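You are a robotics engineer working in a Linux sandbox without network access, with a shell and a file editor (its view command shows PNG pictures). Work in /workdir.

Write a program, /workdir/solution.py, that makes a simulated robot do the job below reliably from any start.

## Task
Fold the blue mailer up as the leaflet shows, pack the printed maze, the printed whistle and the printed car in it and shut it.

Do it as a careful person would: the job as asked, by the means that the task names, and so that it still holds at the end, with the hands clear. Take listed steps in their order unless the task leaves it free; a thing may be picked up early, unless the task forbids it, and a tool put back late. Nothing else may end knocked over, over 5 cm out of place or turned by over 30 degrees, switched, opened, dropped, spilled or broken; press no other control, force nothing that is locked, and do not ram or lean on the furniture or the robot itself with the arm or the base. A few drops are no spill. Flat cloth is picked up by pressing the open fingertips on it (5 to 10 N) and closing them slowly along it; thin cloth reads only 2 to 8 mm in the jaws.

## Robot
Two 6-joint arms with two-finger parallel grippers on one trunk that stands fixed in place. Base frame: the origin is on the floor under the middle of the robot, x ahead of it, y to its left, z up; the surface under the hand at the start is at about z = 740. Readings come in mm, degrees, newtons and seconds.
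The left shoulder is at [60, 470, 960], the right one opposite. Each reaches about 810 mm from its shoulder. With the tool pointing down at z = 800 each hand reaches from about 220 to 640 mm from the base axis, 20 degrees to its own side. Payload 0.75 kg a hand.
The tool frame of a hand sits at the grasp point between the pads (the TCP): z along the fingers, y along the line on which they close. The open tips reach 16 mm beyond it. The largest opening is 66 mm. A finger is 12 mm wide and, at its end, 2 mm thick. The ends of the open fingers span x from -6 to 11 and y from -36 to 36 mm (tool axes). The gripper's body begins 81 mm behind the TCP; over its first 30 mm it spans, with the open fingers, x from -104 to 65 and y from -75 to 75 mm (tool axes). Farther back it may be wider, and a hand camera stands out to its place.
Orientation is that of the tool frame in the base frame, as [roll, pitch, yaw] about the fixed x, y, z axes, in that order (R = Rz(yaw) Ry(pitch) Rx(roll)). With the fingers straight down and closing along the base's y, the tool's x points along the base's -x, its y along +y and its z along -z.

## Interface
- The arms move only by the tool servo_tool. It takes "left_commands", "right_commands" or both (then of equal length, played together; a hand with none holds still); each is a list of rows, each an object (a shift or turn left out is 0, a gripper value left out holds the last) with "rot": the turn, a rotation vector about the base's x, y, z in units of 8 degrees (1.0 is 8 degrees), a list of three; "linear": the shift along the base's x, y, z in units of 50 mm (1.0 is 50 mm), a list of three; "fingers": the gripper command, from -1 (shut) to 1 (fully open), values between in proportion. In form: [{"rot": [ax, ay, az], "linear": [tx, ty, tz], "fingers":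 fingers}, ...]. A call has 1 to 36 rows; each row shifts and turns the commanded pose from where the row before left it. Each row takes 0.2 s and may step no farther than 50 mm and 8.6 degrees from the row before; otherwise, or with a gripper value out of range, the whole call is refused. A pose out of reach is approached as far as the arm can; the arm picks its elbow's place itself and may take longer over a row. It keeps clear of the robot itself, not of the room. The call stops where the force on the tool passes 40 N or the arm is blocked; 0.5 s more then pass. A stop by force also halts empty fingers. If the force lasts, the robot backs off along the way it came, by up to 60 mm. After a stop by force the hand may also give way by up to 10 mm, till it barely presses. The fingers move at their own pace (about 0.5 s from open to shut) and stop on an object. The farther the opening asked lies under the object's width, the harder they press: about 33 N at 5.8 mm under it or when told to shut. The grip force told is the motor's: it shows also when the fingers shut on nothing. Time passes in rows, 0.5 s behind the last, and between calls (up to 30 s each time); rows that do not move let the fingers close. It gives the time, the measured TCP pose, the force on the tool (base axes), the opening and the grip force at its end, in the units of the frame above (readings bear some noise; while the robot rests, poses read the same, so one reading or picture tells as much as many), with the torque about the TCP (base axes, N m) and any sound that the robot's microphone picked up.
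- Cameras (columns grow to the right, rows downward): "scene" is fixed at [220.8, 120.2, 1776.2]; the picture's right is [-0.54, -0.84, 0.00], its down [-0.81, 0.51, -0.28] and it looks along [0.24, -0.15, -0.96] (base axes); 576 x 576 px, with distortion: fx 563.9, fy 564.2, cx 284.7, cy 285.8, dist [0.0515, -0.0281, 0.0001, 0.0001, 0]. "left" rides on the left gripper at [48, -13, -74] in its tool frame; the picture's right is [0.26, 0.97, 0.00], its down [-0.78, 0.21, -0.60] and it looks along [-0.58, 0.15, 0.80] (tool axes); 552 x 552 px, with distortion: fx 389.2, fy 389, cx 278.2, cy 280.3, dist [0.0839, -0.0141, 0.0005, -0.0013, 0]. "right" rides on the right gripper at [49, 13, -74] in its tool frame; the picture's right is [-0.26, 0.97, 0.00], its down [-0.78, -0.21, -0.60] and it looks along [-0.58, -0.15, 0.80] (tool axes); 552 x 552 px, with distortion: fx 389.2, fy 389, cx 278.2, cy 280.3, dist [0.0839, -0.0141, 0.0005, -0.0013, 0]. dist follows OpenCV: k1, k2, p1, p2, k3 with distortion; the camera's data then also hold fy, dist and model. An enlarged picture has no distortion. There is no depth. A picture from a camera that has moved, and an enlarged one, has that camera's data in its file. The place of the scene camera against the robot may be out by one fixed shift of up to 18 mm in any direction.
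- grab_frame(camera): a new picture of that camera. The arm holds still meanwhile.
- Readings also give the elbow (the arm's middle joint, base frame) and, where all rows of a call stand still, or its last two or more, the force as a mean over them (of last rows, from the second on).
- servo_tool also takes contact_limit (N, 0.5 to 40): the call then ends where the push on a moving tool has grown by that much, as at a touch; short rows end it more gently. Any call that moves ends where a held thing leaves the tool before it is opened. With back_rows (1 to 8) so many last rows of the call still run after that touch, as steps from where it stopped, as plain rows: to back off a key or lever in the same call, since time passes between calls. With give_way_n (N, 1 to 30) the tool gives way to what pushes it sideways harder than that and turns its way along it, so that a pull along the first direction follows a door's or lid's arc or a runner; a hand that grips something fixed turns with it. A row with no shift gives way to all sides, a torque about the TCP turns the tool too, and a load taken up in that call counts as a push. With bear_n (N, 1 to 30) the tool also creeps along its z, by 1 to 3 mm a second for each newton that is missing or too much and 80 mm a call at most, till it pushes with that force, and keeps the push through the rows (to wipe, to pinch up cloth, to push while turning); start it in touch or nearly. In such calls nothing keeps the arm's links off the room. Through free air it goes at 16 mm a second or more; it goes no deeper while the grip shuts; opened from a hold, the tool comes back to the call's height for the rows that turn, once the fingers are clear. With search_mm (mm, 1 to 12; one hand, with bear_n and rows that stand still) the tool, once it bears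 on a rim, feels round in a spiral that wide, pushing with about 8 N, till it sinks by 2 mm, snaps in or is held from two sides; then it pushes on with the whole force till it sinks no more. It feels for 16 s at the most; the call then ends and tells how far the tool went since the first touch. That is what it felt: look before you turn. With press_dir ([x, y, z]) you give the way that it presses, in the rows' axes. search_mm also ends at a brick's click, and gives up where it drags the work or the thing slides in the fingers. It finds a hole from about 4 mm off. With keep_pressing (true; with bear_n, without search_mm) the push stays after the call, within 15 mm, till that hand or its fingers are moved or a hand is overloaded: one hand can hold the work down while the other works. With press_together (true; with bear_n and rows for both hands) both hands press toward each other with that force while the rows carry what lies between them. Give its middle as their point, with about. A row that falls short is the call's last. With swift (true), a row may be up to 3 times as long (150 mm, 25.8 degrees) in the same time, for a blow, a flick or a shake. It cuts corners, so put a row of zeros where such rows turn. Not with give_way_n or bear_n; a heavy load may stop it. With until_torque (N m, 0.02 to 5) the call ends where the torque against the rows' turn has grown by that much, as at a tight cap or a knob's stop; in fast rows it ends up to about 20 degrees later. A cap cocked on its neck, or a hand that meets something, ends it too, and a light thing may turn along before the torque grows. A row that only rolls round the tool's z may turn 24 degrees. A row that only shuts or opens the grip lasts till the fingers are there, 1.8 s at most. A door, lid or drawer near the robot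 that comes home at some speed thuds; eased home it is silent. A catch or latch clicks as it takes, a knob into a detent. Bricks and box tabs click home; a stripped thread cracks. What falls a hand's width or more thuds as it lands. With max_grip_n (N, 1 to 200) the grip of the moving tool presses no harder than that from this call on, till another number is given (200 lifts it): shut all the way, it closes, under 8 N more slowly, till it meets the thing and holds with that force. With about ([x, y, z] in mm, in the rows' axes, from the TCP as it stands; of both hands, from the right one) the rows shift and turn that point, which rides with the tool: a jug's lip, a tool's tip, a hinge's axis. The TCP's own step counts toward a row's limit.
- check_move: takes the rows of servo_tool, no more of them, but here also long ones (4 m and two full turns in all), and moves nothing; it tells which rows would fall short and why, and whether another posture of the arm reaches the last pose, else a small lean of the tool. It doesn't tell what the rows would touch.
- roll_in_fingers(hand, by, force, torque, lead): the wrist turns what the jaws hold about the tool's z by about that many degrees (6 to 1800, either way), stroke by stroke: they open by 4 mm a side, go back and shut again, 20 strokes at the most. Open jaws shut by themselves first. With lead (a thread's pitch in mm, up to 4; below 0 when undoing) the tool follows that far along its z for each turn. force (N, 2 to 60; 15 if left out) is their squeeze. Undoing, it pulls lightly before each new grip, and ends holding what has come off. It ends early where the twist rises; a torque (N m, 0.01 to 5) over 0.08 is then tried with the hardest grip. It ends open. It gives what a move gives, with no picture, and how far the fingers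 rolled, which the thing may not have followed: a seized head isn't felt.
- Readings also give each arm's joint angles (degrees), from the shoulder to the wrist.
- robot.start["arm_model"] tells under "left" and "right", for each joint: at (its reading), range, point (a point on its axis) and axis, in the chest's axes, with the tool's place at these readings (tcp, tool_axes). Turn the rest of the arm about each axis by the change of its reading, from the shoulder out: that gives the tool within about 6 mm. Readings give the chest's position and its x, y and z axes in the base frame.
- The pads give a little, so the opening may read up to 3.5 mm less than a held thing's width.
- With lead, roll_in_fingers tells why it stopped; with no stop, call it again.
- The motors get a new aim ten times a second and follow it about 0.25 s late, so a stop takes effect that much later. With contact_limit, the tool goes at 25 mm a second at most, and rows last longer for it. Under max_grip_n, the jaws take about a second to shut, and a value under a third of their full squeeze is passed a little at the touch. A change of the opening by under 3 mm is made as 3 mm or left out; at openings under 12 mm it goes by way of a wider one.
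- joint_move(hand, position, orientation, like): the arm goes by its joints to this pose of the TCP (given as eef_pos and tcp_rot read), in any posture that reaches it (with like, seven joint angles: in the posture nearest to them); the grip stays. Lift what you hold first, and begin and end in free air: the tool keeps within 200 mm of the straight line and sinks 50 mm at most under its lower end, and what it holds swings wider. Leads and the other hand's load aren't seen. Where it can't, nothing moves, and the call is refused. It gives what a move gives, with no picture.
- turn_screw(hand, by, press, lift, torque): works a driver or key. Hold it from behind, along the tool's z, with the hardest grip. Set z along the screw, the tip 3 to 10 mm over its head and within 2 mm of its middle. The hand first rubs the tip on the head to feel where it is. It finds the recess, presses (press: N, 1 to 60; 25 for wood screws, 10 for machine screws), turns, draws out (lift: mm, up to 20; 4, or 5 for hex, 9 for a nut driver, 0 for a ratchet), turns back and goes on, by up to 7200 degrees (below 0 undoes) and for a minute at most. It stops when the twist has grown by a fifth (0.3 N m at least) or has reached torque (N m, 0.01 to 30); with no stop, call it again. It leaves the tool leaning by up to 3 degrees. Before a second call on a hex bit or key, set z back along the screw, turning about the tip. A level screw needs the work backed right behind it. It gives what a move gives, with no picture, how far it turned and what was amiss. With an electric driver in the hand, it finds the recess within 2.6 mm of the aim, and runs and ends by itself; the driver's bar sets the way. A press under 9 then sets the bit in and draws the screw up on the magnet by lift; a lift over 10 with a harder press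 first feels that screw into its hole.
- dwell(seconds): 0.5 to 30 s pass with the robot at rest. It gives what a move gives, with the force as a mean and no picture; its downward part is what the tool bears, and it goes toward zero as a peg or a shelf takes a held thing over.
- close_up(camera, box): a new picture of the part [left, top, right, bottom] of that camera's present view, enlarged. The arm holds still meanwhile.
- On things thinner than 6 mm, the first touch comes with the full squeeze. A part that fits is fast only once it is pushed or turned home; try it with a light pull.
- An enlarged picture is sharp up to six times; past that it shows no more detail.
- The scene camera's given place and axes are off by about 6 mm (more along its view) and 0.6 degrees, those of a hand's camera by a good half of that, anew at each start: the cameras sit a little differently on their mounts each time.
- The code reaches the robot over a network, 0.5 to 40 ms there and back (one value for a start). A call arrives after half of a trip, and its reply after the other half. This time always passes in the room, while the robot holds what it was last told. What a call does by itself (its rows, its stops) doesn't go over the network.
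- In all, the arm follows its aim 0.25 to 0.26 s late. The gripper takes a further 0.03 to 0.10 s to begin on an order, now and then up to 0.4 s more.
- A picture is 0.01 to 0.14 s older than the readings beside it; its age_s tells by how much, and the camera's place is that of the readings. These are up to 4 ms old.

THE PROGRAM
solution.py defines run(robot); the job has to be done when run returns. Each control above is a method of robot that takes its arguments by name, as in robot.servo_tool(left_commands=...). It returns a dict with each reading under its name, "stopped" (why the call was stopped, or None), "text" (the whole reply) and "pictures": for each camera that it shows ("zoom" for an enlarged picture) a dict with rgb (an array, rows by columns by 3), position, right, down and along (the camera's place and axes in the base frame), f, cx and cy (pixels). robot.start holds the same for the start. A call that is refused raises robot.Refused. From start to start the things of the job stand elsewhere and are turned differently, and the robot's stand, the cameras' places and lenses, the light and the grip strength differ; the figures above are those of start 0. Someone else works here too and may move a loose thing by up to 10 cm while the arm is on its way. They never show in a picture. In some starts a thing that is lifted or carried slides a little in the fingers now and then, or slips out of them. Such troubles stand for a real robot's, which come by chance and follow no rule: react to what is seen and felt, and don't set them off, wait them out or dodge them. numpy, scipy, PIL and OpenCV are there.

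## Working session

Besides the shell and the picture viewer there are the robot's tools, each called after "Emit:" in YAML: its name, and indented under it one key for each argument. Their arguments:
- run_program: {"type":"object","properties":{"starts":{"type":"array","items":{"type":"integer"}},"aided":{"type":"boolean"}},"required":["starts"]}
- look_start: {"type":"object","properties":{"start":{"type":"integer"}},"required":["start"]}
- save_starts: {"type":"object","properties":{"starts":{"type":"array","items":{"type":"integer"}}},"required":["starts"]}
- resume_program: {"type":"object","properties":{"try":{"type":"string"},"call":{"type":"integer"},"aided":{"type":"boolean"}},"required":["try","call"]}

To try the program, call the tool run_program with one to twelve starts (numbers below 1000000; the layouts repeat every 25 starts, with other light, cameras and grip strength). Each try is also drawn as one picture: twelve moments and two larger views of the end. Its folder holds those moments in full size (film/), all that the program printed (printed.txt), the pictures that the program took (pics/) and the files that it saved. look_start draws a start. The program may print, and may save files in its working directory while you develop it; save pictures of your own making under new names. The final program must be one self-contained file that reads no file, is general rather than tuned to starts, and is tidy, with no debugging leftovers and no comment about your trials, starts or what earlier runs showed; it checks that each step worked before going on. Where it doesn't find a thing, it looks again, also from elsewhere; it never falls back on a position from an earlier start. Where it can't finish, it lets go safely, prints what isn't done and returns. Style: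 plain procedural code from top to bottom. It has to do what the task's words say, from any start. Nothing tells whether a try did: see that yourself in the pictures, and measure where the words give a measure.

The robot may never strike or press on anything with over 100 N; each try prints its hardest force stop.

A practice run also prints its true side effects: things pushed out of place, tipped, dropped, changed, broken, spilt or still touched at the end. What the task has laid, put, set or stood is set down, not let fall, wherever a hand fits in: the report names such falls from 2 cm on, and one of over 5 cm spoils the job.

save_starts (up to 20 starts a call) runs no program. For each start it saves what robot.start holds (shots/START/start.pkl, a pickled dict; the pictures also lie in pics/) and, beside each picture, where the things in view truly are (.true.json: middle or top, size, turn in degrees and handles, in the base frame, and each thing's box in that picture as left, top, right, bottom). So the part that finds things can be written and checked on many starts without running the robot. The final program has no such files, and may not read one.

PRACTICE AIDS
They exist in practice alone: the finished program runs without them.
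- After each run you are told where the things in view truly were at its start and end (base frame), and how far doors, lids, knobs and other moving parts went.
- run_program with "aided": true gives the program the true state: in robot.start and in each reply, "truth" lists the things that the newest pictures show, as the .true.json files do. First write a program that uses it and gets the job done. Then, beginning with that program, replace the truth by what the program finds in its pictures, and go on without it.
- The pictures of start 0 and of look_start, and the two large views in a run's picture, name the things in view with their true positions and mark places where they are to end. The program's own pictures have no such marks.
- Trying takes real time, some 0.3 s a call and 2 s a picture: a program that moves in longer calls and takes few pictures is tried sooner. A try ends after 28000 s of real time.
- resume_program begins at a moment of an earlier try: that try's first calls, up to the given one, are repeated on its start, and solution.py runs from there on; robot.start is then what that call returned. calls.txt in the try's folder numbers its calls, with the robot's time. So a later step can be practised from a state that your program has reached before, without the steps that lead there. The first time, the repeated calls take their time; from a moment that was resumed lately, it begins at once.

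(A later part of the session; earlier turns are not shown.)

Emit:
run_program:
  starts: [28,30,36,39,41,42,43,44,45,46,47,48]
  aided: true

```text
start 28: the program ran to its end; ended at 1504 s after 634 calls; force stops 0; side effects: none; picture: runs/087_start28/film.png
truly, at the start (base frame, mm): blue mailer middle [325.0, -43.0, 741.0], turned -85.0 degrees; printed maze middle [397.0, 268.0, 748.0], turned -177.0 degrees; blue mailer inside top [329.0, -43.0, 743.0], turned -85.0 degrees; printed whistle middle [603.0, 106.0, 748.0], turned -79.0 degrees; printed car middle [510.0, 215.0, 749.0], turned -163.0 degrees; blue mailer front wall middle [234.0, -51.0, 741.0], turned to 0.0 degrees (shut 90.0, open 0.0); transfer tape middle [285.0, 230.0, 750.0], turned -99.0 degrees; blue mailer right front ear middle [245.0, -167.0, 741.0], turned to -0.0 degrees (shut 90.0, open 0.0); blue mailer right outer wall middle [336.0, -169.0, 741.0], turned to -0.0 degrees (shut 90.0, open 0.0); blue mailer back wall middle [417.0, -36.0, 741.0], turned to -0.0 degrees (shut 90.0, open 0.0); blue mailer left inner wall middle [309.0, 153.0, 741.0], turned to 0.0 degrees (shut 90.0, open 0.0); blue mailer right wall top middle [338.0, -205.0, 741.0], turned to 0.0 degrees (shut 90.0, open 0.0); blue mailer left front ear middle [226.0, 65.0, 741.0], turned to -0.0 degrees (shut 90.0, open 0.0); blue mailer left outer wall middle [315.0, 82.0, 741.0], turned to -0.0 degrees (shut 90.0, open 0.0); blue mailer left wall top middle [312.0, 118.0, 741.0], turned to 0.0 degrees (shut 90.0, open 0.0); blue mailer right back ear middle [425.0, -152.0, 741.0], turned to 0.0 degrees (shut 90.0, open 0.0)
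truly, at the end (base frame, mm): blue mailer middle [399.0, -18.0, 741.0], turned -91.0 degrees; printed maze middle [416.0, -15.0, 751.0], turned 177.0 degrees; blue mailer inside top [403.0, -18.0, 743.0], turned -91.0 degrees; printed whistle middle [419.0, 32.0, 751.0], turned -17.0 degrees; printed car middle [416.0, -72.0, 752.0], turned -180.0 degrees; transfer tape middle [285.0, 230.0, 750.0], turned -99.0 degrees; blue mailer right wall top middle [398.0, -109.0, 806.0], turned to 91.4 degrees (shut 90.0, open 0.0); blue mailer right outer wall middle [397.0, -112.0, 774.0], turned to 89.6 degrees (shut 90.0, open 0.0); blue mailer right inner wall middle [398.0, -105.0, 774.0], turned to 87.9 degrees (shut 90.0, open 0.0); blue mailer right lid wing middle [399.0, -97.0, 780.0], turned to 98.3 degrees (shut 90.0, open 0.0); blue mailer left wall top middle [400.0, 72.0, 806.0], turned to 91.6 degrees (shut 90.0, open 0.0); blue mailer left outer wall middle [400.0, 75.0, 774.0], turned to 89.6 degrees (shut 90.0, open 0.0); blue mailer left front ear middle [367.0, 72.0, 773.0], turned to 89.5 degrees (shut 90.0, open 0.0); blue mailer left inner wall middle [400.0, 68.0, 774.0], turned to 87.8 degrees (shut 90.0, open 0.0); blue mailer left lid wing middle [401.0, 60.0, 780.0], turned to 99.4 degrees (shut 90.0, open 0.0); blue mailer lid middle [399.0, -18.0, 804.0], turned to 91.4 degrees (shut 90.0, open 0.0)
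truly, parts that move: blue mailer front wall turns from 90 (shut) to 0 (open) degrees: 0 at the start, 0 to 148.9 on the way, 89.4 at the end; blue mailer right front ear turns from 90 (shut) to 0 (open) degrees: -0 at the start, -29.8 to 150.6 on the way, 89.5 at the end; blue mailer right outer wall turns from 90 (shut) to 0 (open) degrees: -0 at the start, -0.1 to 90.4 on the way, 89.6 at the end; blue mailer back wall turns from 90 (shut) to 0 (open) degrees: -0 at the start, -0.1 to 139.4 on the way, 90.9 at the end; blue mailer left inner wall turns from 90 (shut) to 0 (open) degrees: 0 at the start, 0 to 109.7 on the way, 87.8 at the end; blue mailer right wall top turns from 90 (shut) to 0 (open) degrees: 0 at the start, 0 to 99.5 on the way, 91.4 at the end; blue mailer left front ear turns from 90 (shut) to 0 (open) degrees: -0 at the start, -29.8 to 155.2 on the way, 89.5 at the end; blue mailer left outer wall turns from 90 (shut) to 0 (open) degrees: -0 at the start, -0.2 to 90.5 on the way, 89.6 at the end
ok

start 30: the program ran to its end; ended at 1511 s after 621 calls; force stops 0; side effects: none; picture: runs/087_start30/film.png
truly, at the start (base frame, mm): blue mailer middle [297.0, -59.0, 741.0], turned -75.0 degrees; printed maze middle [422.0, 209.0, 748.0], turned -171.0 degrees; blue mailer inside top [301.0, -58.0, 743.0], turned -75.0 degrees; printed whistle middle [569.0, 135.0, 748.0], turned -95.0 degrees; printed car middle [546.0, 260.0, 749.0], turned 171.0 degrees; blue mailer back wall middle [386.0, -36.0, 741.0], turned to -0.0 degrees (shut 90.0, open 0.0); blue mailer right outer wall middle [329.0, -181.0, 741.0], turned to -0.0 degrees (shut 90.0, open 0.0); blue mailer right back ear middle [414.0, -149.0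, 741.0], turned to 0.0 degrees (shut 90.0, open 0.0); blue mailer right wall top middle [338.0, -216.0, 741.0], turned to 0.0 degrees (shut 90.0, open 0.0); blue mailer front wall middle [209.0, -82.0, 741.0], turned to 0.0 degrees (shut 90.0, open 0.0); blue mailer right front ear middle [239.0, -194.0, 741.0], turned to -0.0 degrees (shut 90.0, open 0.0); blue mailer right inner wall middle [347.0, -250.0, 741.0], turned to 0.0 degrees (shut 90.0, open 0.0); blue mailer lid middle [473.0, -13.0, 741.0], turned to -0.0 degrees (shut 90.0, open 0.0); blue mailer right lid wing middle [500.0, -116.0, 741.0], turned to 0.0 degrees (shut 90.0, open 0.0); transfer tape middle [285.0, 280.0, 750.0], turned -99.0 degrees; blue mailer left back ear middle [355.0, 76.0, 741.0], turned to 0.0 degrees (shut 90.0, open 0.0)
truly, at the end (base frame, mm): blue mailer middle [388.0, -13.0, 741.0], turned -90.0 degrees; printed maze middle [401.0, -10.0, 751.0], turned 178.0 degrees; blue mailer inside top [392.0, -13.0, 743.0], turned -90.0 degrees; printed whistle middle [398.0, 47.0, 751.0], turned 163.0 degrees; printed car middle [404.0, -65.0, 752.0], turned 178.0 degrees; transfer tape middle [285.0, 280.0, 750.0], turned -99.0 degrees; blue mailer right wall top middle [387.0, -104.0, 806.0], turned to 91.7 degrees (shut 90.0, open 0.0); blue mailer right outer wall middle [387.0, -107.0, 774.0], turned to 89.6 degrees (shut 90.0, open 0.0); blue mailer right inner wall middle [387.0, -100.0, 774.0], turned to 87.7 degrees (shut 90.0, open 0.0); blue mailer left wall top middle [388.0, 77.0, 806.0], turned to 90.6 degrees (shut 90.0, open 0.0); blue mailer right lid wing middle [388.0, -92.0, 780.0], turned to 97.0 degrees (shut 90.0, open 0.0); blue mailer left outer wall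 middle [388.0, 80.0, 774.0], turned to 89.6 degrees (shut 90.0, open 0.0); blue mailer left front ear middle [355.0, 77.0, 773.0], turned to 89.5 degrees (shut 90.0, open 0.0); blue mailer left inner wall middle [388.0, 73.0, 774.0], turned to 88.7 degrees (shut 90.0, open 0.0); blue mailer left lid wing middle [389.0, 67.0, 780.0], turned to 94.7 degrees (shut 90.0, open 0.0); blue mailer lid middle [388.0, -13.0, 804.0], turned to 91.2 degrees (shut 90.0, open 0.0)
truly, parts that move: blue mailer back wall turns from 90 (shut) to 0 (open) degrees: -0 at the start, -0.1 to 139.4 on the way, 91.1 at the end; blue mailer right outer wall turns from 90 (shut) to 0 (open) degrees: -0 at the start, -0.1 to 90.4 on the way, 89.6 at the end; blue mailer right back ear turns from 90 (shut) to 0 (open) degrees: 0 at the start, -22.6 to 154 on the way, 89.5 at the end; blue mailer right wall top turns from 90 (shut) to 0 (open) degrees: 0 at the start, 0 to 99.5 on the way, 91.7 at the end; blue mailer front wall turns from 90 (shut) to 0 (open) degrees: 0 at the start, 0 to 148.9 on the way, 89.3 at the end; blue mailer right front ear turns from 90 (shut) to 0 (open) degrees: -0 at the start, -30.1 to 148.5 on the way, 89.5 at the end; blue mailer right inner wall turns from 90 (shut) to 0 (open) degrees: 0 at the start, -0.1 to 109.8 on the way, 87.7 at the end; blue mailer lid turns from 90 (shut) to 0 (open) degrees: -0 at the start, -3.9 to 91.3 on the way, 91.2 at the end
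ok

start 36: the program ran to its end; ended at 1566 s after 650 calls; force stops 0; side effects: none; picture: runs/087_start36/film.png
truly, at the start (base frame, mm): blue mailer middle [308.0, -82.0, 741.0], turned -84.0 degrees; printed maze middle [320.0, 250.0, 748.0], turned 166.0 degrees; blue mailer inside top [312.0, -82.0, 743.0], turned -84.0 degrees; printed whistle middle [442.0, 162.0, 748.0], turned -54.0 degrees; printed car middle [444.0, 268.0, 749.0], turned -165.0 degrees; blue mailer back wall middle [399.0, -73.0, 741.0], turned to -0.0 degrees (shut 90.0, open 0.0); blue mailer front wall middle [217.0, -92.0, 741.0], turned to 0.0 degrees (shut 90.0, open 0.0); blue mailer left back ear middle [386.0, 42.0, 741.0], turned to 0.0 degrees (shut 90.0, open 0.0); blue mailer right back ear middle [409.0, -189.0, 741.0], turned to 0.0 degrees (shut 90.0, open 0.0); blue mailer left outer wall middle [295.0, 43.0, 741.0], turned to -0.0 degrees (shut 90.0, open 0.0); blue mailer right outer wall middle [321.0, -208.0, 741.0], turned to -0.0 degrees (shut 90.0, open 0.0); blue mailer lid middle [489.0, -64.0, 741.0], turned to -0.0 degrees (shut 90.0, open 0.0); blue mailer left wall top middle [292.0, 79.0, 741.0], turned to 0.0 degrees (shut 90.0, open 0.0); blue mailer right wall top middle [324.0, -244.0, 741.0], turned to 0.0 degrees (shut 90.0, open 0.0); blue mailer left front ear middle [207.0, 24.0, 741.0], turned to -0.0 degrees (shut 90.0, open 0.0); blue mailer right front ear middle [230.0, -207.0, 741.0], turned to -0.0 degrees (shut 90.0, open 0.0)
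truly, at the end (base frame, mm): blue mailer middle [393.0, -19.0, 741.0], turned -90.0 degrees; printed maze middle [408.0, -16.0, 751.0], turned 179.0 degrees; blue mailer inside top [397.0, -19.0, 743.0], turned -90.0 degrees; printed whistle middle [412.0, 32.0, 751.0], turned -16.0 degrees; printed car middle [407.0, -73.0, 752.0], turned 180.0 degrees; transfer tape middle [235.0, 280.0, 750.0], turned -99.0 degrees; blue mailer right wall top middle [394.0, -109.0, 806.0], turned to 91.7 degrees (shut 90.0, open 0.0); blue mailer right outer wall middle [394.0, -113.0, 774.0], turned to 89.6 degrees (shut 90.0, open 0.0); blue mailer right inner wall middle [394.0, -105.0, 774.0], turned to 87.7 degrees (shut 90.0, open 0.0); blue mailer right lid wing middle [395.0, -97.0, 780.0], turned to 98.5 degrees (shut 90.0, open 0.0); blue mailer left wall top middle [393.0, 71.0, 806.0], turned to 93.6 degrees (shut 90.0, open 0.0); blue mailer left outer wall middle [393.0, 75.0, 774.0], turned to 89.6 degrees (shut 90.0, open 0.0); blue mailer left front ear middle [360.0, 71.0, 773.0], turned to 89.5 degrees (shut 90.0, open 0.0); blue mailer left inner wall middle [393.0, 67.0, 774.0], turned to 85.7 degrees (shut 90.0, open 0.0); blue mailer left lid wing middle [394.0, 60.0, 780.0], turned to 97.7 degrees (shut 90.0, open 0.0); blue mailer lid middle [394.0, -19.0, 804.0], turned to 91.5 degrees (shut 90.0, open 0.0)
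truly, parts that move: blue mailer back wall turns from 90 (shut) to 0 (open) degrees: -0 at the start, -0.1 to 139.5 on the way, 90.8 at the end; blue mailer front wall turns from 90 (shut) to 0 (open) degrees: 0 at the start, 0 to 148 on the way, 89.4 at the end; blue mailer left back ear turns from 90 (shut) to 0 (open) degrees: 0 at the start, -24.3 to 151.3 on the way, 89.5 at the end; blue mailer right back ear turns from 90 (shut) to 0 (open) degrees: 0 at the start, -24.3 to 153.9 on the way, 89.5 at the end; blue mailer left outer wall turns from 90 (shut) to 0 (open) degrees: -0 at the start, -0.1 to 90.4 on the way, 89.6 at the end; blue mailer right outer wall turns from 90 (shut) to 0 (open) degrees: -0 at the start, -0.1 to 90.4 on the way, 89.6 at the end; blue mailer lid turns from 90 (shut) to 0 (open) degrees: -0 at the start, -4.1 to 91.5 on the way, 91.5 at the end; blue mailer left wall top turns from 90 (shut) to 0 (open) degrees: 0 at the start, -0.4 to 99.4 on the way, 93.6 at the end
ok

start 39: the program ran to its end; ended at 1568 s after 657 calls; force stops 0; side effects: none; picture: runs/087_start39/film.png
truly, at the start (base frame, mm): blue mailer middle [301.0, -44.0, 741.0], turned -58.0 degrees; printed maze middle [458.0, 281.0, 748.0], turned 153.0 degrees; blue mailer inside top [304.0, -42.0, 743.0], turned -58.0 degrees; printed whistle middle [576.0, 109.0, 748.0], turned -70.0 degrees; printed car middle [580.0, 188.0, 749.0], turned -157.0 degrees; transfer tape middle [285.0, 230.0, 750.0], turned -99.0 degrees; blue mailer left lid wing middle [399.0, 142.0, 741.0], turned to 0.0 degrees (shut 90.0, open 0.0); blue mailer left back ear middle [316.0, 102.0, 741.0], turned to 0.0 degrees (shut 90.0, open 0.0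); blue mailer front wall middle [223.0, -92.0, 741.0], turned to 0.0 degrees (shut 90.0, open 0.0); blue mailer back wall middle [378.0, 4.0, 741.0], turned to -0.0 degrees (shut 90.0, open 0.0); blue mailer left outer wall middle [234.0, 63.0, 741.0], turned to -0.0 degrees (shut 90.0, open 0.0); blue mailer right outer wall middle [367.0, -151.0, 741.0], turned to -0.0 degrees (shut 90.0, open 0.0); blue mailer left front ear middle [163.0, 7.0, 741.0], turned to -0.0 degrees (shut 90.0, open 0.0); blue mailer right front ear middle [285.0, -191.0, 741.0], turned to -0.0 degrees (shut 90.0, open 0.0); blue mailer left inner wall middle [197.0, 123.0, 741.0], turned to 0.0 degrees (shut 90.0, open 0.0); blue mailer left wall top middle [215.0, 93.0, 741.0], turned to 0.0 degrees (shut 90.0, open 0.0)
truly, at the end (base frame, mm): blue mailer middle [392.0, -16.0, 741.0], turned -91.0 degrees; printed maze middle [408.0, -15.0, 751.0], turned 89.0 degrees; blue mailer inside top [396.0, -16.0, 743.0], turned -91.0 degrees; printed whistle middle [411.0, 34.0, 751.0], turned -17.0 degrees; printed car middle [407.0, -70.0, 752.0], turned 180.0 degrees; transfer tape middle [285.0, 230.0, 750.0], turned -99.0 degrees; blue mailer right wall top middle [390.0, -106.0, 806.0], turned to 92.1 degrees (shut 90.0, open 0.0); blue mailer right outer wall middle [390.0, -109.0, 774.0], turned to 89.6 degrees (shut 90.0, open 0.0); blue mailer right inner wall middle [390.0, -102.0, 774.0], turned to 87.2 degrees (shut 90.0, open 0.0); blue mailer right lid wing middle [391.0, -95.0, 780.0], turned to 96.4 degrees (shut 90.0, open 0.0); blue mailer left wall top middle [393.0, 74.0, 806.0], turned to 91.8 degrees (shut 90.0, open 0.0); blue mailer left outer wall middle [393.0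, 78.0, 774.0], turned to 89.6 degrees (shut 90.0, open 0.0); blue mailer left front ear middle [360.0, 75.0, 773.0], turned to 89.5 degrees (shut 90.0, open 0.0); blue mailer left inner wall middle [393.0, 70.0, 774.0], turned to 87.5 degrees (shut 90.0, open 0.0); blue mailer left lid wing middle [394.0, 63.0, 780.0], turned to 97.3 degrees (shut 90.0, open 0.0); blue mailer lid middle [392.0, -16.0, 804.0], turned to 91.2 degrees (shut 90.0, open 0.0)
truly, parts that move: blue mailer left lid wing turns from 90 (shut) to 0 (open) degrees: 0 at the start, 0 to 162.5 on the way, 97.3 at the end; blue mailer left back ear turns from 90 (shut) to 0 (open) degrees: 0 at the start, -23.2 to 150.6 on the way, 89.5 at the end; blue mailer front wall turns from 90 (shut) to 0 (open) degrees: 0 at the start, 0 to 147.4 on the way, 89.3 at the end; blue mailer back wall turns from 90 (shut) to 0 (open) degrees: -0 at the start, -0.1 to 92.3 on the way, 91.1 at the end; blue mailer left outer wall turns from 90 (shut) to 0 (open) degrees: -0 at the start, -0.4 to 90.4 on the way, 89.6 at the end; blue mailer right outer wall turns from 90 (shut) to 0 (open) degrees: -0 at the start, -0.1 to 90.4 on the way, 89.6 at the end; blue mailer left front ear turns from 90 (shut) to 0 (open) degrees: -0 at the start, -26.4 to 152.1 on the way, 89.5 at the end; blue mailer right front ear turns from 90 (shut) to 0 (open) degrees: -0 at the start, -26.4 to 150.4 on the way, 89.5 at the end
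ok

start 41: the program ran to its end; ended at 1515 s after 641 calls; force stops 0; side effects: none; picture: runs/087_start41/film.png
truly, at the start (base frame, mm): blue mailer middle [300.0, -108.0, 741.0], turned -109.0 degrees; printed maze middle [412.0, 267.0, 748.0], turned 175.0 degrees; blue mailer inside top [304.0, -109.0, 743.0], turned -109.0 degrees; printed whistle middle [535.0, 63.0, 748.0], turned -101.0 degrees; printed car middle [570.0, 200.0, 749.0], turned -147.0 degrees; blue mailer back wall middle [387.0, -137.0, 741.0], turned to -0.0 degrees (shut 90.0, open 0.0); blue mailer right back ear middle [348.0, -247.0, 741.0], turned to 0.0 degrees (shut 90.0, open 0.0); blue mailer right outer wall middle [259.0, -227.0, 741.0], turned to -0.0 degrees (shut 90.0, open 0.0); blue mailer front wall middle [213.0, -78.0, 741.0], turned to 0.0 degrees (shut 90.0, open 0.0); blue mailer left back ear middle [422.0, -27.0, 741.0], turned to 0.0 degrees (shut 90.0, open 0.0); blue mailer left outer wall middle [340.0, 12.0, 741.0], turned to -0.0 degrees (shut 90.0, open 0.0); blue mailer lid middle [472.0, -166.0, 741.0], turned to -0.0 degrees (shut 90.0, open 0.0); blue mailer right wall top middle [248.0, -261.0, 741.0], turned to 0.0 degrees (shut 90.0, open 0.0); blue mailer right front ear middle [177.0, -189.0, 741.0], turned to -0.0 degrees (shut 90.0, open 0.0); blue mailer left wall top middle [352.0, 46.0, 741.0], turned to 0.0 degrees (shut 90.0, open 0.0); blue mailer right lid wing middle [438.0, -267.0, 741.0], turned to 0.0 degrees (shut 90.0, open 0.0)
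truly, at the end (base frame, mm): blue mailer middle [395.0, -13.0, 741.0], turned -89.0 degrees; printed maze middle [409.0, -11.0, 751.0], turned 180.0 degrees; blue mailer inside top [399.0, -13.0, 743.0], turned -89.0 degrees; printed whistle middle [403.0, 45.0, 751.0], turned 164.0 degrees; printed car middle [409.0, -67.0, 752.0], turned -178.0 degrees; transfer tape middle [285.0, 230.0, 750.0], turned -99.0 degrees; blue mailer right wall top middle [397.0, -103.0, 806.0], turned to 90.5 degrees (shut 90.0, open 0.0); blue mailer right outer wall middle [397.0, -107.0, 774.0], turned to 89.6 degrees (shut 90.0, open 0.0); blue mailer right inner wall middle [397.0, -100.0, 774.0], turned to 88.9 degrees (shut 90.0, open 0.0); blue mailer right lid wing middle [398.0, -93.0, 780.0], turned to 95.7 degrees (shut 90.0, open 0.0); blue mailer left wall top middle [394.0, 77.0, 806.0], turned to 91.7 degrees (shut 90.0, open 0.0); blue mailer left outer wall middle [393.0, 80.0, 774.0], turned to 89.6 degrees (shut 90.0, open 0.0); blue mailer left inner wall middle [394.0, 73.0, 774.0], turned to 87.7 degrees (shut 90.0, open 0.0); blue mailer left lid wing middle [395.0, 66.0, 780.0], turned to 97.5 degrees (shut 90.0, open 0.0); blue mailer lid middle [396.0, -13.0, 804.0], turned to 91.3 degrees (shut 90.0, open 0.0); blue mailer front wall middle [336.0, -14.0, 774.0], turned to 89.3 degrees (shut 90.0, open 0.0)
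truly, parts that move: blue mailer back wall turns from 90 (shut) to 0 (open) degrees: -0 at the start, -0.1 to 92.3 on the way, 91 at the end; blue mailer right back ear turns from 90 (shut) to 0 (open) degrees: 0 at the start, -27.8 to 149.6 on the way, 89.5 at the end; blue mailer right outer wall turns from 90 (shut) to 0 (open) degrees: -0 at the start, -0.1 to 90.4 on the way, 89.6 at the end; blue mailer front wall turns from 90 (shut) to 0 (open) degrees: 0 at the start, 0 to 149.6 on the way, 89.3 at the end; blue mailer left back ear turns from 90 (shut) to 0 (open) degrees: 0 at the start, -27.8 to 154.1 on the way, 89.6 at the end; blue mailer left outer wall turns from 90 (shut) to 0 (open) degrees: -0 at the start, -0.2 to 90.4 on the way, 89.6 at the end; blue mailer lid turns from 90 (shut) to 0 (open) degrees: -0 at the start, -4.1 to 91.3 on the way, 91.3 at the end; blue mailer right wall top turns from 90 (shut) to 0 (open) degrees: 0 at the start, 0 to 99.4 on the way, 90.5 at the end
ok

start 42: the program ran to its end; ended at 1581 s after 666 calls; force stops 0; side effects: none; picture: runs/087_start42/film.png
truly, at the start (base frame, mm): blue mailer middle [312.0, -72.0, 741.0], turned -123.0 degrees; printed maze middle [355.0, 224.0, 748.0], turned 174.0 degrees; blue mailer inside top [316.0, -75.0, 743.0], turned -123.0 degrees; printed whistle middle [561.0, 128.0, 748.0], turned -91.0 degrees; printed car middle [494.0, 166.0, 749.0], turned -137.0 degrees; transfer tape middle [285.0, 230.0, 750.0], turned -99.0 degrees; blue mailer left inner wall middle [420.0, 93.0, 741.0], turned to 0.0 degrees (shut 90.0, open 0.0); blue mailer left wall top middle [401.0, 63.0, 741.0], turned to 0.0 degrees (shut 90.0, open 0.0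); blue mailer left front ear middle [300.0, 74.0, 741.0], turned to -0.0 degrees (shut 90.0, open 0.0); blue mailer back wall middle [389.0, -123.0, 741.0], turned to -0.0 degrees (shut 90.0, open 0.0); blue mailer left outer wall middle [381.0, 33.0, 741.0], turned to -0.0 degrees (shut 90.0, open 0.0); blue mailer right back ear middle [324.0, -219.0, 741.0], turned to 0.0 degrees (shut 90.0, open 0.0); blue mailer right outer wall middle [244.0, -178.0, 741.0], turned to -0.0 degrees (shut 90.0, open 0.0); blue mailer front wall middle [236.0, -23.0, 741.0], turned to 0.0 degrees (shut 90.0, open 0.0); blue mailer lid middle [464.0, -172.0, 741.0], turned to -0.0 degrees (shut 90.0, open 0.0); blue mailer left back ear middle [451.0, -24.0, 741.0], turned to 0.0 degrees (shut 90.0, open 0.0)
truly, at the end (base frame, mm): blue mailer middle [390.0, -13.0, 741.0], turned -91.0 degrees; printed maze middle [407.0, -7.0, 751.0], turned 178.0 degrees; blue mailer inside top [394.0, -13.0, 743.0], turned -91.0 degrees; printed whistle middle [411.0, 39.0, 751.0], turned -17.0 degrees; printed car middle [408.0, -64.0, 752.0], turned -179.0 degrees; transfer tape middle [285.0, 230.0, 750.0], turned -99.0 degrees; blue mailer right wall top middle [389.0, -103.0, 806.0], turned to 91.6 degrees (shut 90.0, open 0.0); blue mailer right outer wall middle [389.0, -106.0, 774.0], turned to 89.6 degrees (shut 90.0, open 0.0); blue mailer right inner wall middle [389.0, -99.0, 774.0], turned to 87.8 degrees (shut 90.0, open 0.0); blue mailer right lid wing middle [390.0, -91.0, 780.0], turned to 97.5 degrees (shut 90.0, open 0.0); blue mailer left wall top middle [392.0, 78.0, 807.0], turned to 90.4 degrees (shut 90.0, open 0.0); blue mailer left outer wall middle [392.0, 81.0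, 774.0], turned to 89.6 degrees (shut 90.0, open 0.0); blue mailer left front ear middle [359.0, 78.0, 773.0], turned to 89.5 degrees (shut 90.0, open 0.0); blue mailer left lid wing middle [392.0, 67.0, 780.0], turned to 96.7 degrees (shut 90.0, open 0.0); blue mailer lid middle [391.0, -13.0, 804.0], turned to 91.1 degrees (shut 90.0, open 0.0); blue mailer front wall middle [331.0, -12.0, 774.0], turned to 89.2 degrees (shut 90.0, open 0.0)
truly, parts that move: blue mailer left inner wall turns from 90 (shut) to 0 (open) degrees: 0 at the start, 0 to 109.4 on the way, 89 at the end; blue mailer left wall top turns from 90 (shut) to 0 (open) degrees: 0 at the start, -0.4 to 99.4 on the way, 90.4 at the end; blue mailer left front ear turns from 90 (shut) to 0 (open) degrees: -0 at the start, -27.8 to 153.6 on the way, 89.5 at the end; blue mailer back wall turns from 90 (shut) to 0 (open) degrees: -0 at the start, -0.1 to 139.5 on the way, 91.2 at the end; blue mailer left outer wall turns from 90 (shut) to 0 (open) degrees: -0 at the start, -0.2 to 90.4 on the way, 89.6 at the end; blue mailer right back ear turns from 90 (shut) to 0 (open) degrees: 0 at the start, -21.9 to 156.4 on the way, 89.5 at the end; blue mailer right outer wall turns from 90 (shut) to 0 (open) degrees: -0 at the start, -0.1 to 90.4 on the way, 89.6 at the end; blue mailer front wall turns from 90 (shut) to 0 (open) degrees: 0 at the start, 0 to 148.4 on the way, 89.2 at the end
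ok

start 43: the program ran to its end; ended at 1544 s after 655 calls; force stops 0; side effects: none; picture: runs/087_start43/film.png
truly, at the start (base frame, mm): blue mailer middle [328.0, -47.0, 741.0], turned -56.0 degrees; printed maze middle [327.0, 223.0, 748.0], turned -163.0 degrees; blue mailer inside top [332.0, -45.0, 743.0], turned -56.0 degrees; printed whistle middle [565.0, 237.0, 748.0], turned -79.0 degrees; printed car middle [494.0, 226.0, 749.0], turned 174.0 degrees; blue mailer front wall middle [253.0, -98.0, 741.0], turned to 0.0 degrees (shut 90.0, open 0.0); blue mailer left outer wall middle [258.0, 58.0, 741.0], turned to -0.0 degrees (shut 90.0, open 0.0); blue mailer left front ear middle [189.0, -1.0, 741.0], turned to -0.0 degrees (shut 90.0, open 0.0); blue mailer left wall top middle [238.0, 87.0, 741.0], turned to 0.0 degrees (shut 90.0, open 0.0); blue mailer back wall middle [405.0, 4.0, 741.0], turned to -0.0 degrees (shut 90.0, open 0.0); blue mailer left back ear middle [339.0, 100.0, 741.0], turned to 0.0 degrees (shut 90.0, open 0.0); blue mailer left inner wall middle [219.0, 117.0, 741.0], turned to 0.0 degrees (shut 90.0, open 0.0); transfer tape middle [285.0, 330.0, 750.0], turned -99.0 degrees; blue mailer right outer wall middle [398.0, -152.0, 741.0], turned to -0.0 degrees (shut 90.0, open 0.0); blue mailer right front ear middle [318.0, -194.0, 741.0], turned to -0.0 degrees (shut 90.0, open 0.0); blue mailer right back ear middle [468.0, -94.0, 741.0], turned to 0.0 degrees (shut 90.0, open 0.0)
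truly, at the end (base frame, mm): blue mailer middle [389.0, -19.0, 741.0], turned -91.0 degrees; printed maze middle [406.0, -15.0, 751.0], turned 178.0 degrees; blue mailer inside top [393.0, -19.0, 743.0], turned -91.0 degrees; printed whistle middle [408.0, 34.0, 751.0], turned -20.0 degrees; printed car middle [402.0, -72.0, 752.0], turned -179.0 degrees; transfer tape middle [285.0, 330.0, 750.0], turned -99.0 degrees; blue mailer right wall top middle [387.0, -109.0, 806.0], turned to 91.7 degrees (shut 90.0, open 0.0); blue mailer right outer wall middle [387.0, -112.0, 774.0], turned to 89.6 degrees (shut 90.0, open 0.0); blue mailer right inner wall middle [387.0, -105.0, 774.0], turned to 87.7 degrees (shut 90.0, open 0.0); blue mailer right lid wing middle [388.0, -97.0, 780.0], turned to 98.3 degrees (shut 90.0, open 0.0); blue mailer left wall top middle [390.0, 71.0, 806.0], turned to 91.7 degrees (shut 90.0, open 0.0); blue mailer left outer wall middle [390.0, 75.0, 774.0], turned to 89.6 degrees (shut 90.0, open 0.0); blue mailer left front ear middle [357.0, 72.0, 773.0], turned to 89.5 degrees (shut 90.0, open 0.0); blue mailer left inner wall middle [390.0, 67.0, 774.0], turned to 87.7 degrees (shut 90.0, open 0.0); blue mailer left lid wing middle [391.0, 60.0, 780.0], turned to 96.4 degrees (shut 90.0, open 0.0); blue mailer lid middle [389.0, -19.0, 804.0], turned to 91.4 degrees (shut 90.0, open 0.0)
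truly, parts that move: blue mailer front wall turns from 90 (shut) to 0 (open) degrees: 0 at the start, 0 to 148.9 on the way, 89.4 at the end; blue mailer left outer wall turns from 90 (shut) to 0 (open) degrees: -0 at the start, -0.2 to 90.4 on the way, 89.6 at the end; blue mailer left front ear turns from 90 (shut) to 0 (open) degrees: -0 at the start, -30 to 154 on the way, 89.5 at the end; blue mailer left wall top turns from 90 (shut) to 0 (open) degrees: 0 at the start, -0.4 to 99.4 on the way, 91.7 at the end; blue mailer back wall turns from 90 (shut) to 0 (open) degrees: -0 at the start, -0.1 to 139.6 on the way, 91 at the end; blue mailer left back ear turns from 90 (shut) to 0 (open) degrees: 0 at the start, -24 to 149.4 on the way, 89.5 at the end; blue mailer left inner wall turns from 90 (shut) to 0 (open) degrees: 0 at the start, 0 to 109.6 on the way, 87.7 at the end; blue mailer right outer wall turns from 90 (shut) to 0 (open) degrees: -0 at the start, -0.1 to 90.4 on the way, 89.6 at the end
ok

start 44: the program ran to its end; ended at 1590 s after 684 calls; force stops 0; side effects: none; picture: runs/087_start44/film.png
truly, at the start (base frame, mm): blue mailer middle [338.0, -55.0, 741.0], turned -121.0 degrees; printed maze middle [452.0, 262.0, 748.0], turned 177.0 degrees; blue mailer inside top [341.0, -57.0, 743.0], turned -121.0 degrees; printed whistle middle [570.0, 56.0, 748.0], turned -108.0 degrees; printed car middle [566.0, 221.0, 749.0], turned 163.0 degrees; blue mailer back wall middle [417.0, -102.0, 741.0], turned to -0.0 degrees (shut 90.0, open 0.0); blue mailer right outer wall middle [274.0, -164.0, 741.0], turned to -0.0 degrees (shut 90.0, open 0.0); blue mailer right back ear middle [356.0, -201.0, 741.0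], turned to 0.0 degrees (shut 90.0, open 0.0); blue mailer front wall middle [259.0, -9.0, 741.0], turned to 0.0 degrees (shut 90.0, open 0.0); blue mailer right wall top middle [255.0, -195.0, 741.0], turned to 0.0 degrees (shut 90.0, open 0.0); transfer tape middle [285.0, 230.0, 750.0], turned -99.0 degrees; blue mailer right front ear middle [201.0, -110.0, 741.0], turned to -0.0 degrees (shut 90.0, open 0.0); blue mailer left outer wall middle [402.0, 53.0, 741.0], turned to -0.0 degrees (shut 90.0, open 0.0); blue mailer left back ear middle [474.0, -1.0, 741.0], turned to 0.0 degrees (shut 90.0, open 0.0); blue mailer left front ear middle [319.0, 90.0, 741.0], turned to -0.0 degrees (shut 90.0, open 0.0); blue mailer lid middle [494.0, -148.0, 741.0], turned to -0.0 degrees (shut 90.0, open 0.0)
truly, at the end (base frame, mm): blue mailer middle [394.0, -11.0, 741.0], turned -90.0 degrees; printed maze middle [409.0, -8.0, 751.0], turned 180.0 degrees; blue mailer inside top [398.0, -11.0, 743.0], turned -90.0 degrees; printed whistle middle [413.0, 40.0, 751.0], turned -22.0 degrees; printed car middle [409.0, -65.0, 752.0], turned -178.0 degrees; transfer tape middle [285.0, 230.0, 750.0], turned -99.0 degrees; blue mailer right wall top middle [395.0, -101.0, 806.0], turned to 92.8 degrees (shut 90.0, open 0.0); blue mailer right outer wall middle [395.0, -104.0, 774.0], turned to 89.6 degrees (shut 90.0, open 0.0); blue mailer right inner wall middle [395.0, -97.0, 774.0], turned to 86.6 degrees (shut 90.0, open 0.0); blue mailer right lid wing middle [396.0, -90.0, 780.0], turned to 96.5 degrees (shut 90.0, open 0.0); blue mailer left wall top middle [393.0, 79.0, 806.0], turned to 93.7 degrees (shut 90.0, open 0.0); blue mailer left outer wall middle [393.0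, 83.0, 774.0], turned to 89.6 degrees (shut 90.0, open 0.0); blue mailer left front ear middle [360.0, 79.0, 773.0], turned to 89.5 degrees (shut 90.0, open 0.0); blue mailer left inner wall middle [393.0, 75.0, 774.0], turned to 85.7 degrees (shut 90.0, open 0.0); blue mailer left lid wing middle [394.0, 68.0, 780.0], turned to 97.7 degrees (shut 90.0, open 0.0); blue mailer lid middle [394.0, -11.0, 804.0], turned to 91.5 degrees (shut 90.0, open 0.0)
truly, parts that move: blue mailer back wall turns from 90 (shut) to 0 (open) degrees: -0 at the start, -0.1 to 139.6 on the way, 90.8 at the end; blue mailer right outer wall turns from 90 (shut) to 0 (open) degrees: -0 at the start, -0.1 to 90.4 on the way, 89.6 at the end; blue mailer right back ear turns from 90 (shut) to 0 (open) degrees: 0 at the start, -24.2 to 153.9 on the way, 89.5 at the end; blue mailer front wall turns from 90 (shut) to 0 (open) degrees: 0 at the start, 0 to 149.6 on the way, 89.4 at the end; blue mailer right wall top turns from 90 (shut) to 0 (open) degrees: 0 at the start, 0 to 99.5 on the way, 92.8 at the end; blue mailer right front ear turns from 90 (shut) to 0 (open) degrees: -0 at the start, -33 to 152.6 on the way, 89.5 at the end; blue mailer left outer wall turns from 90 (shut) to 0 (open) degrees: -0 at the start, -0.2 to 90.4 on the way, 89.6 at the end; blue mailer left back ear turns from 90 (shut) to 0 (open) degrees: 0 at the start, -24.2 to 156.8 on the way, 89.5 at the end
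ok

start 45: the program ran to its end; ended at 1583 s after 673 calls; force stops 0; side effects: none; picture: runs/087_start45/film.png
truly, at the start (base frame, mm): blue mailer middle [309.0, -37.0, 741.0], turned -117.0 degrees; printed maze middle [335.0, 259.0, 748.0], turned -142.0 degrees; blue mailer inside top [312.0, -38.0, 743.0], turned -117.0 degrees; printed whistle middle [612.0, 132.0, 748.0], turned -71.0 degrees; printed car middle [461.0, 242.0, 749.0], turned -177.0 degrees; blue mailer front wall middle [227.0, 5.0, 741.0], turned to 0.0 degrees (shut 90.0, open 0.0); blue mailer back wall middle [391.0, -78.0, 741.0], turned to -0.0 degrees (shut 90.0, open 0.0); blue mailer right outer wall middle [252.0, -149.0, 741.0], turned to -0.0 degrees (shut 90.0, open 0.0); blue mailer right front ear middle [176.0, -99.0, 741.0], turned to -0.0 degrees (shut 90.0, open 0.0); blue mailer left outer wall middle [366.0, 76.0, 741.0], turned to -0.0 degrees (shut 90.0, open 0.0); blue mailer left front ear middle [281.0, 108.0, 741.0], turned to -0.0 degrees (shut 90.0, open 0.0); blue mailer right back ear middle [337.0, -181.0, 741.0], turned to 0.0 degrees (shut 90.0, open 0.0); blue mailer right wall top middle [236.0, -181.0, 741.0], turned to 0.0 degrees (shut 90.0, open 0.0); blue mailer left back ear middle [442.0, 26.0, 741.0], turned to 0.0 degrees (shut 90.0, open 0.0); blue mailer left wall top middle [382.0, 108.0, 741.0], turned to 0.0 degrees (shut 90.0, open 0.0); blue mailer right inner wall middle [220.0, -212.0, 741.0], turned to 0.0 degrees (shut 90.0, open 0.0)
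truly, at the end (base frame, mm): blue mailer middle [396.0, -17.0, 741.0], turned -89.0 degrees; printed maze middle [410.0, -16.0, 751.0], turned 180.0 degrees; blue mailer inside top [400.0, -17.0, 743.0], turned -89.0 degrees; printed whistle middle [411.0, 33.0, 751.0], turned -14.0 degrees; printed car middle [410.0, -72.0, 752.0], turned -178.0 degrees; transfer tape middle [235.0, 280.0, 750.0], turned -99.0 degrees; blue mailer right wall top middle [398.0, -108.0, 806.0], turned to 92.5 degrees (shut 90.0, open 0.0); blue mailer right outer wall middle [398.0, -111.0, 774.0], turned to 89.6 degrees (shut 90.0, open 0.0); blue mailer right inner wall middle [398.0, -104.0, 774.0], turned to 86.9 degrees (shut 90.0, open 0.0); blue mailer right lid wing middle [399.0, -98.0, 780.0], turned to 93.7 degrees (shut 90.0, open 0.0); blue mailer left wall top middle [394.0, 73.0, 806.0], turned to 93.8 degrees (shut 90.0, open 0.0); blue mailer left outer wall middle [394.0, 76.0, 774.0], turned to 89.6 degrees (shut 90.0, open 0.0); blue mailer left front ear middle [361.0, 72.0, 773.0], turned to 89.5 degrees (shut 90.0, open 0.0); blue mailer left inner wall middle [394.0, 69.0, 774.0], turned to 85.5 degrees (shut 90.0, open 0.0); blue mailer left lid wing middle [395.0, 63.0, 780.0], turned to 94.7 degrees (shut 90.0, open 0.0); blue mailer lid middle [397.0, -17.0, 804.0], turned to 91.2 degrees (shut 90.0, open 0.0)
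truly, parts that move: blue mailer front wall turns from 90 (shut) to 0 (open) degrees: 0 at the start, 0 to 149 on the way, 89.3 at the end; blue mailer back wall turns from 90 (shut) to 0 (open) degrees: -0 at the start, -0.1 to 92.3 on the way, 91.1 at the end; blue mailer right outer wall turns from 90 (shut) to 0 (open) degrees: -0 at the start, -0.1 to 90.4 on the way, 89.6 at the end; blue mailer right front ear turns from 90 (shut) to 0 (open) degrees: -0 at the start, -30.5 to 157.8 on the way, 89.5 at the end; blue mailer left outer wall turns from 90 (shut) to 0 (open) degrees: -0 at the start, -0.2 to 90.4 on the way, 89.6 at the end; blue mailer left front ear turns from 90 (shut) to 0 (open) degrees: -0 at the start, -30.5 to 150.9 on the way, 89.5 at the end; blue mailer right back ear turns from 90 (shut) to 0 (open) degrees: 0 at the start, -29.1 to 148 on the way, 89.5 at the end; blue mailer right wall top turns from 90 (shut) to 0 (open) degrees: 0 at the start, -0.4 to 99.4 on the way, 92.5 at the end
ok

start 46: the program ran to its end; ended at 1518 s after 645 calls; force stops 0; side effects: none; picture: runs/087_start46/film.png
truly, at the start (base frame, mm): blue mailer middle [345.0, -199.0, 741.0], turned -68.0 degrees; printed maze middle [426.0, 281.0, 748.0], turned -150.0 degrees; blue mailer inside top [349.0, -198.0, 743.0], turned -68.0 degrees; printed whistle middle [535.0, 118.0, 748.0], turned -75.0 degrees; printed car middle [519.0, 197.0, 749.0], turned 172.0 degrees; blue mailer back wall middle [430.0, -165.0, 741.0], turned to -0.0 degrees (shut 90.0, open 0.0); blue mailer front wall middle [260.0, -233.0, 741.0], turned to 0.0 degrees (shut 90.0, open 0.0); blue mailer right back ear middle [472.0, -274.0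, 741.0], turned to 0.0 degrees (shut 90.0, open 0.0); blue mailer right outer wall middle [392.0, -316.0, 741.0], turned to -0.0 degrees (shut 90.0, open 0.0); transfer tape middle [285.0, 230.0, 750.0], turned -99.0 degrees; blue mailer left back ear middle [386.0, -58.0, 741.0], turned to 0.0 degrees (shut 90.0, open 0.0); blue mailer left outer wall middle [298.0, -82.0, 741.0], turned to -0.0 degrees (shut 90.0, open 0.0); blue mailer lid middle [514.0, -132.0, 741.0], turned to -0.0 degrees (shut 90.0, open 0.0); blue mailer right wall top middle [405.0, -350.0, 741.0], turned to 0.0 degrees (shut 90.0, open 0.0); blue mailer left wall top middle [285.0, -49.0, 741.0], turned to 0.0 degrees (shut 90.0, open 0.0); blue mailer right front ear middle [304.0, -341.0, 741.0], turned to -0.0 degrees (shut 90.0, open 0.0)
truly, at the end (base frame, mm): blue mailer middle [393.0, -17.0, 741.0], turned -90.0 degrees; printed maze middle [410.0, -16.0, 751.0], turned 180.0 degrees; blue mailer inside top [397.0, -17.0, 743.0], turned -90.0 degrees; printed whistle middle [402.0, 43.0, 751.0], turned 161.0 degrees; printed car middle [408.0, -71.0, 752.0], turned -179.0 degrees; transfer tape middle [285.0, 230.0, 750.0], turned -99.0 degrees; blue mailer right wall top middle [393.0, -107.0, 806.0], turned to 92.0 degrees (shut 90.0, open 0.0); blue mailer right outer wall middle [393.0, -111.0, 774.0], turned to 89.6 degrees (shut 90.0, open 0.0); blue mailer right inner wall middle [393.0, -104.0, 774.0], turned to 87.4 degrees (shut 90.0, open 0.0); blue mailer right lid wing middle [394.0, -95.0, 780.0], turned to 99.2 degrees (shut 90.0, open 0.0); blue mailer left wall top middle [393.0, 73.0, 807.0], turned to 86.7 degrees (shut 90.0, open 0.0); blue mailer left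 outer wall middle [393.0, 76.0, 774.0], turned to 89.6 degrees (shut 90.0, open 0.0); blue mailer left front ear middle [360.0, 73.0, 773.0], turned to 89.5 degrees (shut 90.0, open 0.0); blue mailer left inner wall middle [393.0, 69.0, 775.0], turned to 92.6 degrees (shut 90.0, open 0.0); blue mailer left lid wing middle [394.0, 62.0, 780.0], turned to 96.7 degrees (shut 90.0, open 0.0); blue mailer lid middle [394.0, -17.0, 804.0], turned to 91.3 degrees (shut 90.0, open 0.0)
truly, parts that move: blue mailer back wall turns from 90 (shut) to 0 (open) degrees: -0 at the start, -0.1 to 139.9 on the way, 91 at the end; blue mailer front wall turns from 90 (shut) to 0 (open) degrees: 0 at the start, 0 to 149.4 on the way, 89.4 at the end; blue mailer right back ear turns from 90 (shut) to 0 (open) degrees: 0 at the start, -27 to 153.2 on the way, 89.5 at the end; blue mailer right outer wall turns from 90 (shut) to 0 (open) degrees: -0 at the start, -0.1 to 90.4 on the way, 89.6 at the end; blue mailer left back ear turns from 90 (shut) to 0 (open) degrees: 0 at the start, -27 to 150.5 on the way, 90 at the end; blue mailer left outer wall turns from 90 (shut) to 0 (open) degrees: -0 at the start, -0.2 to 90.4 on the way, 89.6 at the end; blue mailer lid turns from 90 (shut) to 0 (open) degrees: -0 at the start, -3.6 to 91.3 on the way, 91.3 at the end; blue mailer right wall top turns from 90 (shut) to 0 (open) degrees: 0 at the start, 0 to 99.3 on the way, 92 at the end
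ok

start 47: the program ran to its end; ended at 1586 s after 675 calls; force stops 0; side effects: none; picture: runs/087_start47/film.png
truly, at the start (base frame, mm): blue mailer middle [337.0, -72.0, 741.0], turned -121.0 degrees; printed maze middle [371.0, 252.0, 748.0], turned 164.0 degrees; blue mailer inside top [341.0, -74.0, 743.0], turned -121.0 degrees; printed whistle middle [568.0, 46.0, 748.0], turned -62.0 degrees; printed car middle [549.0, 184.0, 749.0], turned -132.0 degrees; blue mailer back wall middle [416.0, -120.0, 741.0], turned to -0.0 degrees (shut 90.0, open 0.0); blue mailer front wall middle [259.0, -25.0, 741.0], turned to 0.0 degrees (shut 90.0, open 0.0); blue mailer left outer wall middle [402.0, 36.0, 741.0], turned to -0.0 degrees (shut 90.0, open 0.0); transfer tape middle [285.0, 230.0, 750.0], turned -99.0 degrees; blue mailer right outer wall middle [272.0, -180.0, 741.0], turned to -0.0 degrees (shut 90.0, open 0.0); blue mailer left back ear middle [474.0, -19.0, 741.0], turned to 0.0 degrees (shut 90.0, open 0.0); blue mailer left front ear middle [320.0, 74.0, 741.0], turned to -0.0 degrees (shut 90.0, open 0.0); blue mailer right back ear middle [355.0, -218.0, 741.0], turned to 0.0 degrees (shut 90.0, open 0.0); blue mailer left wall top middle [421.0, 66.0, 741.0], turned to 0.0 degrees (shut 90.0, open 0.0); blue mailer right front ear middle [200.0, -126.0, 741.0], turned to -0.0 degrees (shut 90.0, open 0.0); blue mailer right wall top middle [254.0, -211.0, 741.0], turned to 0.0 degrees (shut 90.0, open 0.0)
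truly, at the end (base frame, mm): blue mailer middle [393.0, -15.0, 741.0], turned -93.0 degrees; printed maze middle [410.0, -12.0, 751.0], turned 175.0 degrees; blue mailer inside top [397.0, -15.0, 743.0], turned -93.0 degrees; printed whistle middle [417.0, 37.0, 751.0], turned -19.0 degrees; printed car middle [411.0, -69.0, 752.0], turned 179.0 degrees; transfer tape middle [285.0, 230.0, 750.0], turned -99.0 degrees; blue mailer right wall top middle [389.0, -105.0, 806.0], turned to 92.4 degrees (shut 90.0, open 0.0); blue mailer right outer wall middle [389.0, -109.0, 774.0], turned to 89.6 degrees (shut 90.0, open 0.0); blue mailer right inner wall middle [389.0, -101.0, 774.0], turned to 86.9 degrees (shut 90.0, open 0.0); blue mailer right lid wing middle [390.0, -94.0, 780.0], turned to 98.0 degrees (shut 90.0, open 0.0); blue mailer left wall top middle [398.0, 75.0, 806.0], turned to 92.0 degrees (shut 90.0, open 0.0); blue mailer left outer wall middle [398.0, 78.0, 774.0], turned to 89.6 degrees (shut 90.0, open 0.0); blue mailer left front ear middle [365.0, 76.0, 773.0], turned to 89.5 degrees (shut 90.0, open 0.0); blue mailer left inner wall middle [397.0, 71.0, 774.0], turned to 87.3 degrees (shut 90.0, open 0.0); blue mailer left lid wing middle [398.0, 64.0, 780.0], turned to 96.4 degrees (shut 90.0, open 0.0); blue mailer lid middle [394.0, -15.0, 804.0], turned to 91.2 degrees (shut 90.0, open 0.0)
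truly, parts that move: blue mailer back wall turns from 90 (shut) to 0 (open) degrees: -0 at the start, -0.1 to 139.9 on the way, 91.1 at the end; blue mailer front wall turns from 90 (shut) to 0 (open) degrees: 0 at the start, 0 to 148.5 on the way, 89.2 at the end; blue mailer left outer wall turns from 90 (shut) to 0 (open) degrees: -0 at the start, -0.2 to 90.4 on the way, 89.6 at the end; blue mailer right outer wall turns from 90 (shut) to 0 (open) degrees: -0 at the start, -0.1 to 90.4 on the way, 89.6 at the end; blue mailer left back ear turns from 90 (shut) to 0 (open) degrees: 0 at the start, -25.2 to 154 on the way, 89.5 at the end; blue mailer left front ear turns from 90 (shut) to 0 (open) degrees: -0 at the start, -28.1 to 155.3 on the way, 89.5 at the end; blue mailer right back ear turns from 90 (shut) to 0 (open) degrees: 0 at the start, -25.2 to 151 on the way, 89.5 at the end; blue mailer left wall top turns from 90 (shut) to 0 (open) degrees: 0 at the start, -0.4 to 99.1 on the way, 92 at the end
ok

start 48: the program ran to its end; ended at 1547 s after 653 calls; force stops 0; side effects: none; picture: runs/087_start48/film.png
truly, at the start (base frame, mm): blue mailer middle [344.0, -55.0, 741.0], turned -123.0 degrees; printed maze middle [359.0, 212.0, 748.0], turned -176.0 degrees; blue mailer inside top [347.0, -57.0, 743.0], turned -123.0 degrees; printed whistle middle [579.0, 118.0, 748.0], turned -101.0 degrees; printed car middle [450.0, 233.0, 749.0], turned -173.0 degrees; transfer tape middle [285.0, 230.0, 750.0], turned -99.0 degrees; blue mailer left front ear middle [333.0, 92.0, 741.0], turned to -0.0 degrees (shut 90.0, open 0.0); blue mailer front wall middle [268.0, -5.0, 741.0], turned to 0.0 degrees (shut 90.0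, open 0.0); blue mailer right front ear middle [205.0, -102.0, 741.0], turned to -0.0 degrees (shut 90.0, open 0.0); blue mailer right outer wall middle [275.0, -160.0, 741.0], turned to -0.0 degrees (shut 90.0, open 0.0); blue mailer left inner wall middle [453.0, 109.0, 741.0], turned to 0.0 degrees (shut 90.0, open 0.0); blue mailer left wall top middle [433.0, 80.0, 741.0], turned to 0.0 degrees (shut 90.0, open 0.0); blue mailer right wall top middle [255.0, -190.0, 741.0], turned to 0.0 degrees (shut 90.0, open 0.0); blue mailer left outer wall middle [414.0, 50.0, 741.0], turned to -0.0 degrees (shut 90.0, open 0.0); blue mailer back wall middle [421.0, -106.0, 741.0], turned to -0.0 degrees (shut 90.0, open 0.0); blue mailer right back ear middle [355.0, -202.0, 741.0], turned to 0.0 degrees (shut 90.0, open 0.0)
truly, at the end (base frame, mm): blue mailer middle [390.0, -13.0, 741.0], turned -90.0 degrees; printed maze middle [406.0, -12.0, 751.0], turned 180.0 degrees; blue mailer inside top [394.0, -13.0, 743.0], turned -90.0 degrees; printed whistle middle [400.0, 48.0, 751.0], turned 165.0 degrees; printed car middle [406.0, -68.0, 752.0], turned 179.0 degrees; transfer tape middle [285.0, 230.0, 750.0], turned -99.0 degrees; blue mailer right wall top middle [390.0, -103.0, 806.0], turned to 91.7 degrees (shut 90.0, open 0.0); blue mailer right outer wall middle [390.0, -106.0, 774.0], turned to 89.6 degrees (shut 90.0, open 0.0); blue mailer right inner wall middle [390.0, -99.0, 774.0], turned to 87.6 degrees (shut 90.0, open 0.0); blue mailer left wall top middle [390.0, 77.0, 807.0], turned to 88.1 degrees (shut 90.0, open 0.0); blue mailer right lid wing middle [390.0, -91.0, 780.0], turned to 100.4 degrees (shut 90.0, open 0.0); blue mailer left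 outer wall middle [390.0, 81.0, 774.0], turned to 89.6 degrees (shut 90.0, open 0.0); blue mailer left front ear middle [357.0, 77.0, 773.0], turned to 89.5 degrees (shut 90.0, open 0.0); blue mailer left inner wall middle [390.0, 73.0, 775.0], turned to 91.3 degrees (shut 90.0, open 0.0); blue mailer left lid wing middle [391.0, 66.0, 780.0], turned to 97.3 degrees (shut 90.0, open 0.0); blue mailer lid middle [390.0, -13.0, 804.0], turned to 91.2 degrees (shut 90.0, open 0.0)
truly, parts that move: blue mailer left front ear turns from 90 (shut) to 0 (open) degrees: -0 at the start, -27.4 to 151.7 on the way, 89.5 at the end; blue mailer front wall turns from 90 (shut) to 0 (open) degrees: 0 at the start, 0 to 147.7 on the way, 89.3 at the end; blue mailer right front ear turns from 90 (shut) to 0 (open) degrees: -0 at the start, -27.4 to 151.6 on the way, 89.5 at the end; blue mailer right outer wall turns from 90 (shut) to 0 (open) degrees: -0 at the start, -0.1 to 90.4 on the way, 89.6 at the end; blue mailer left inner wall turns from 90 (shut) to 0 (open) degrees: 0 at the start, 0 to 109.9 on the way, 91.3 at the end; blue mailer left wall top turns from 90 (shut) to 0 (open) degrees: 0 at the start, -0.4 to 99.4 on the way, 88.1 at the end; blue mailer right wall top turns from 90 (shut) to 0 (open) degrees: 0 at the start, 0 to 99.5 on the way, 91.7 at the end; blue mailer left outer wall turns from 90 (shut) to 0 (open) degrees: -0 at the start, -0.2 to 90.4 on the way, 89.6 at the end
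ok
```

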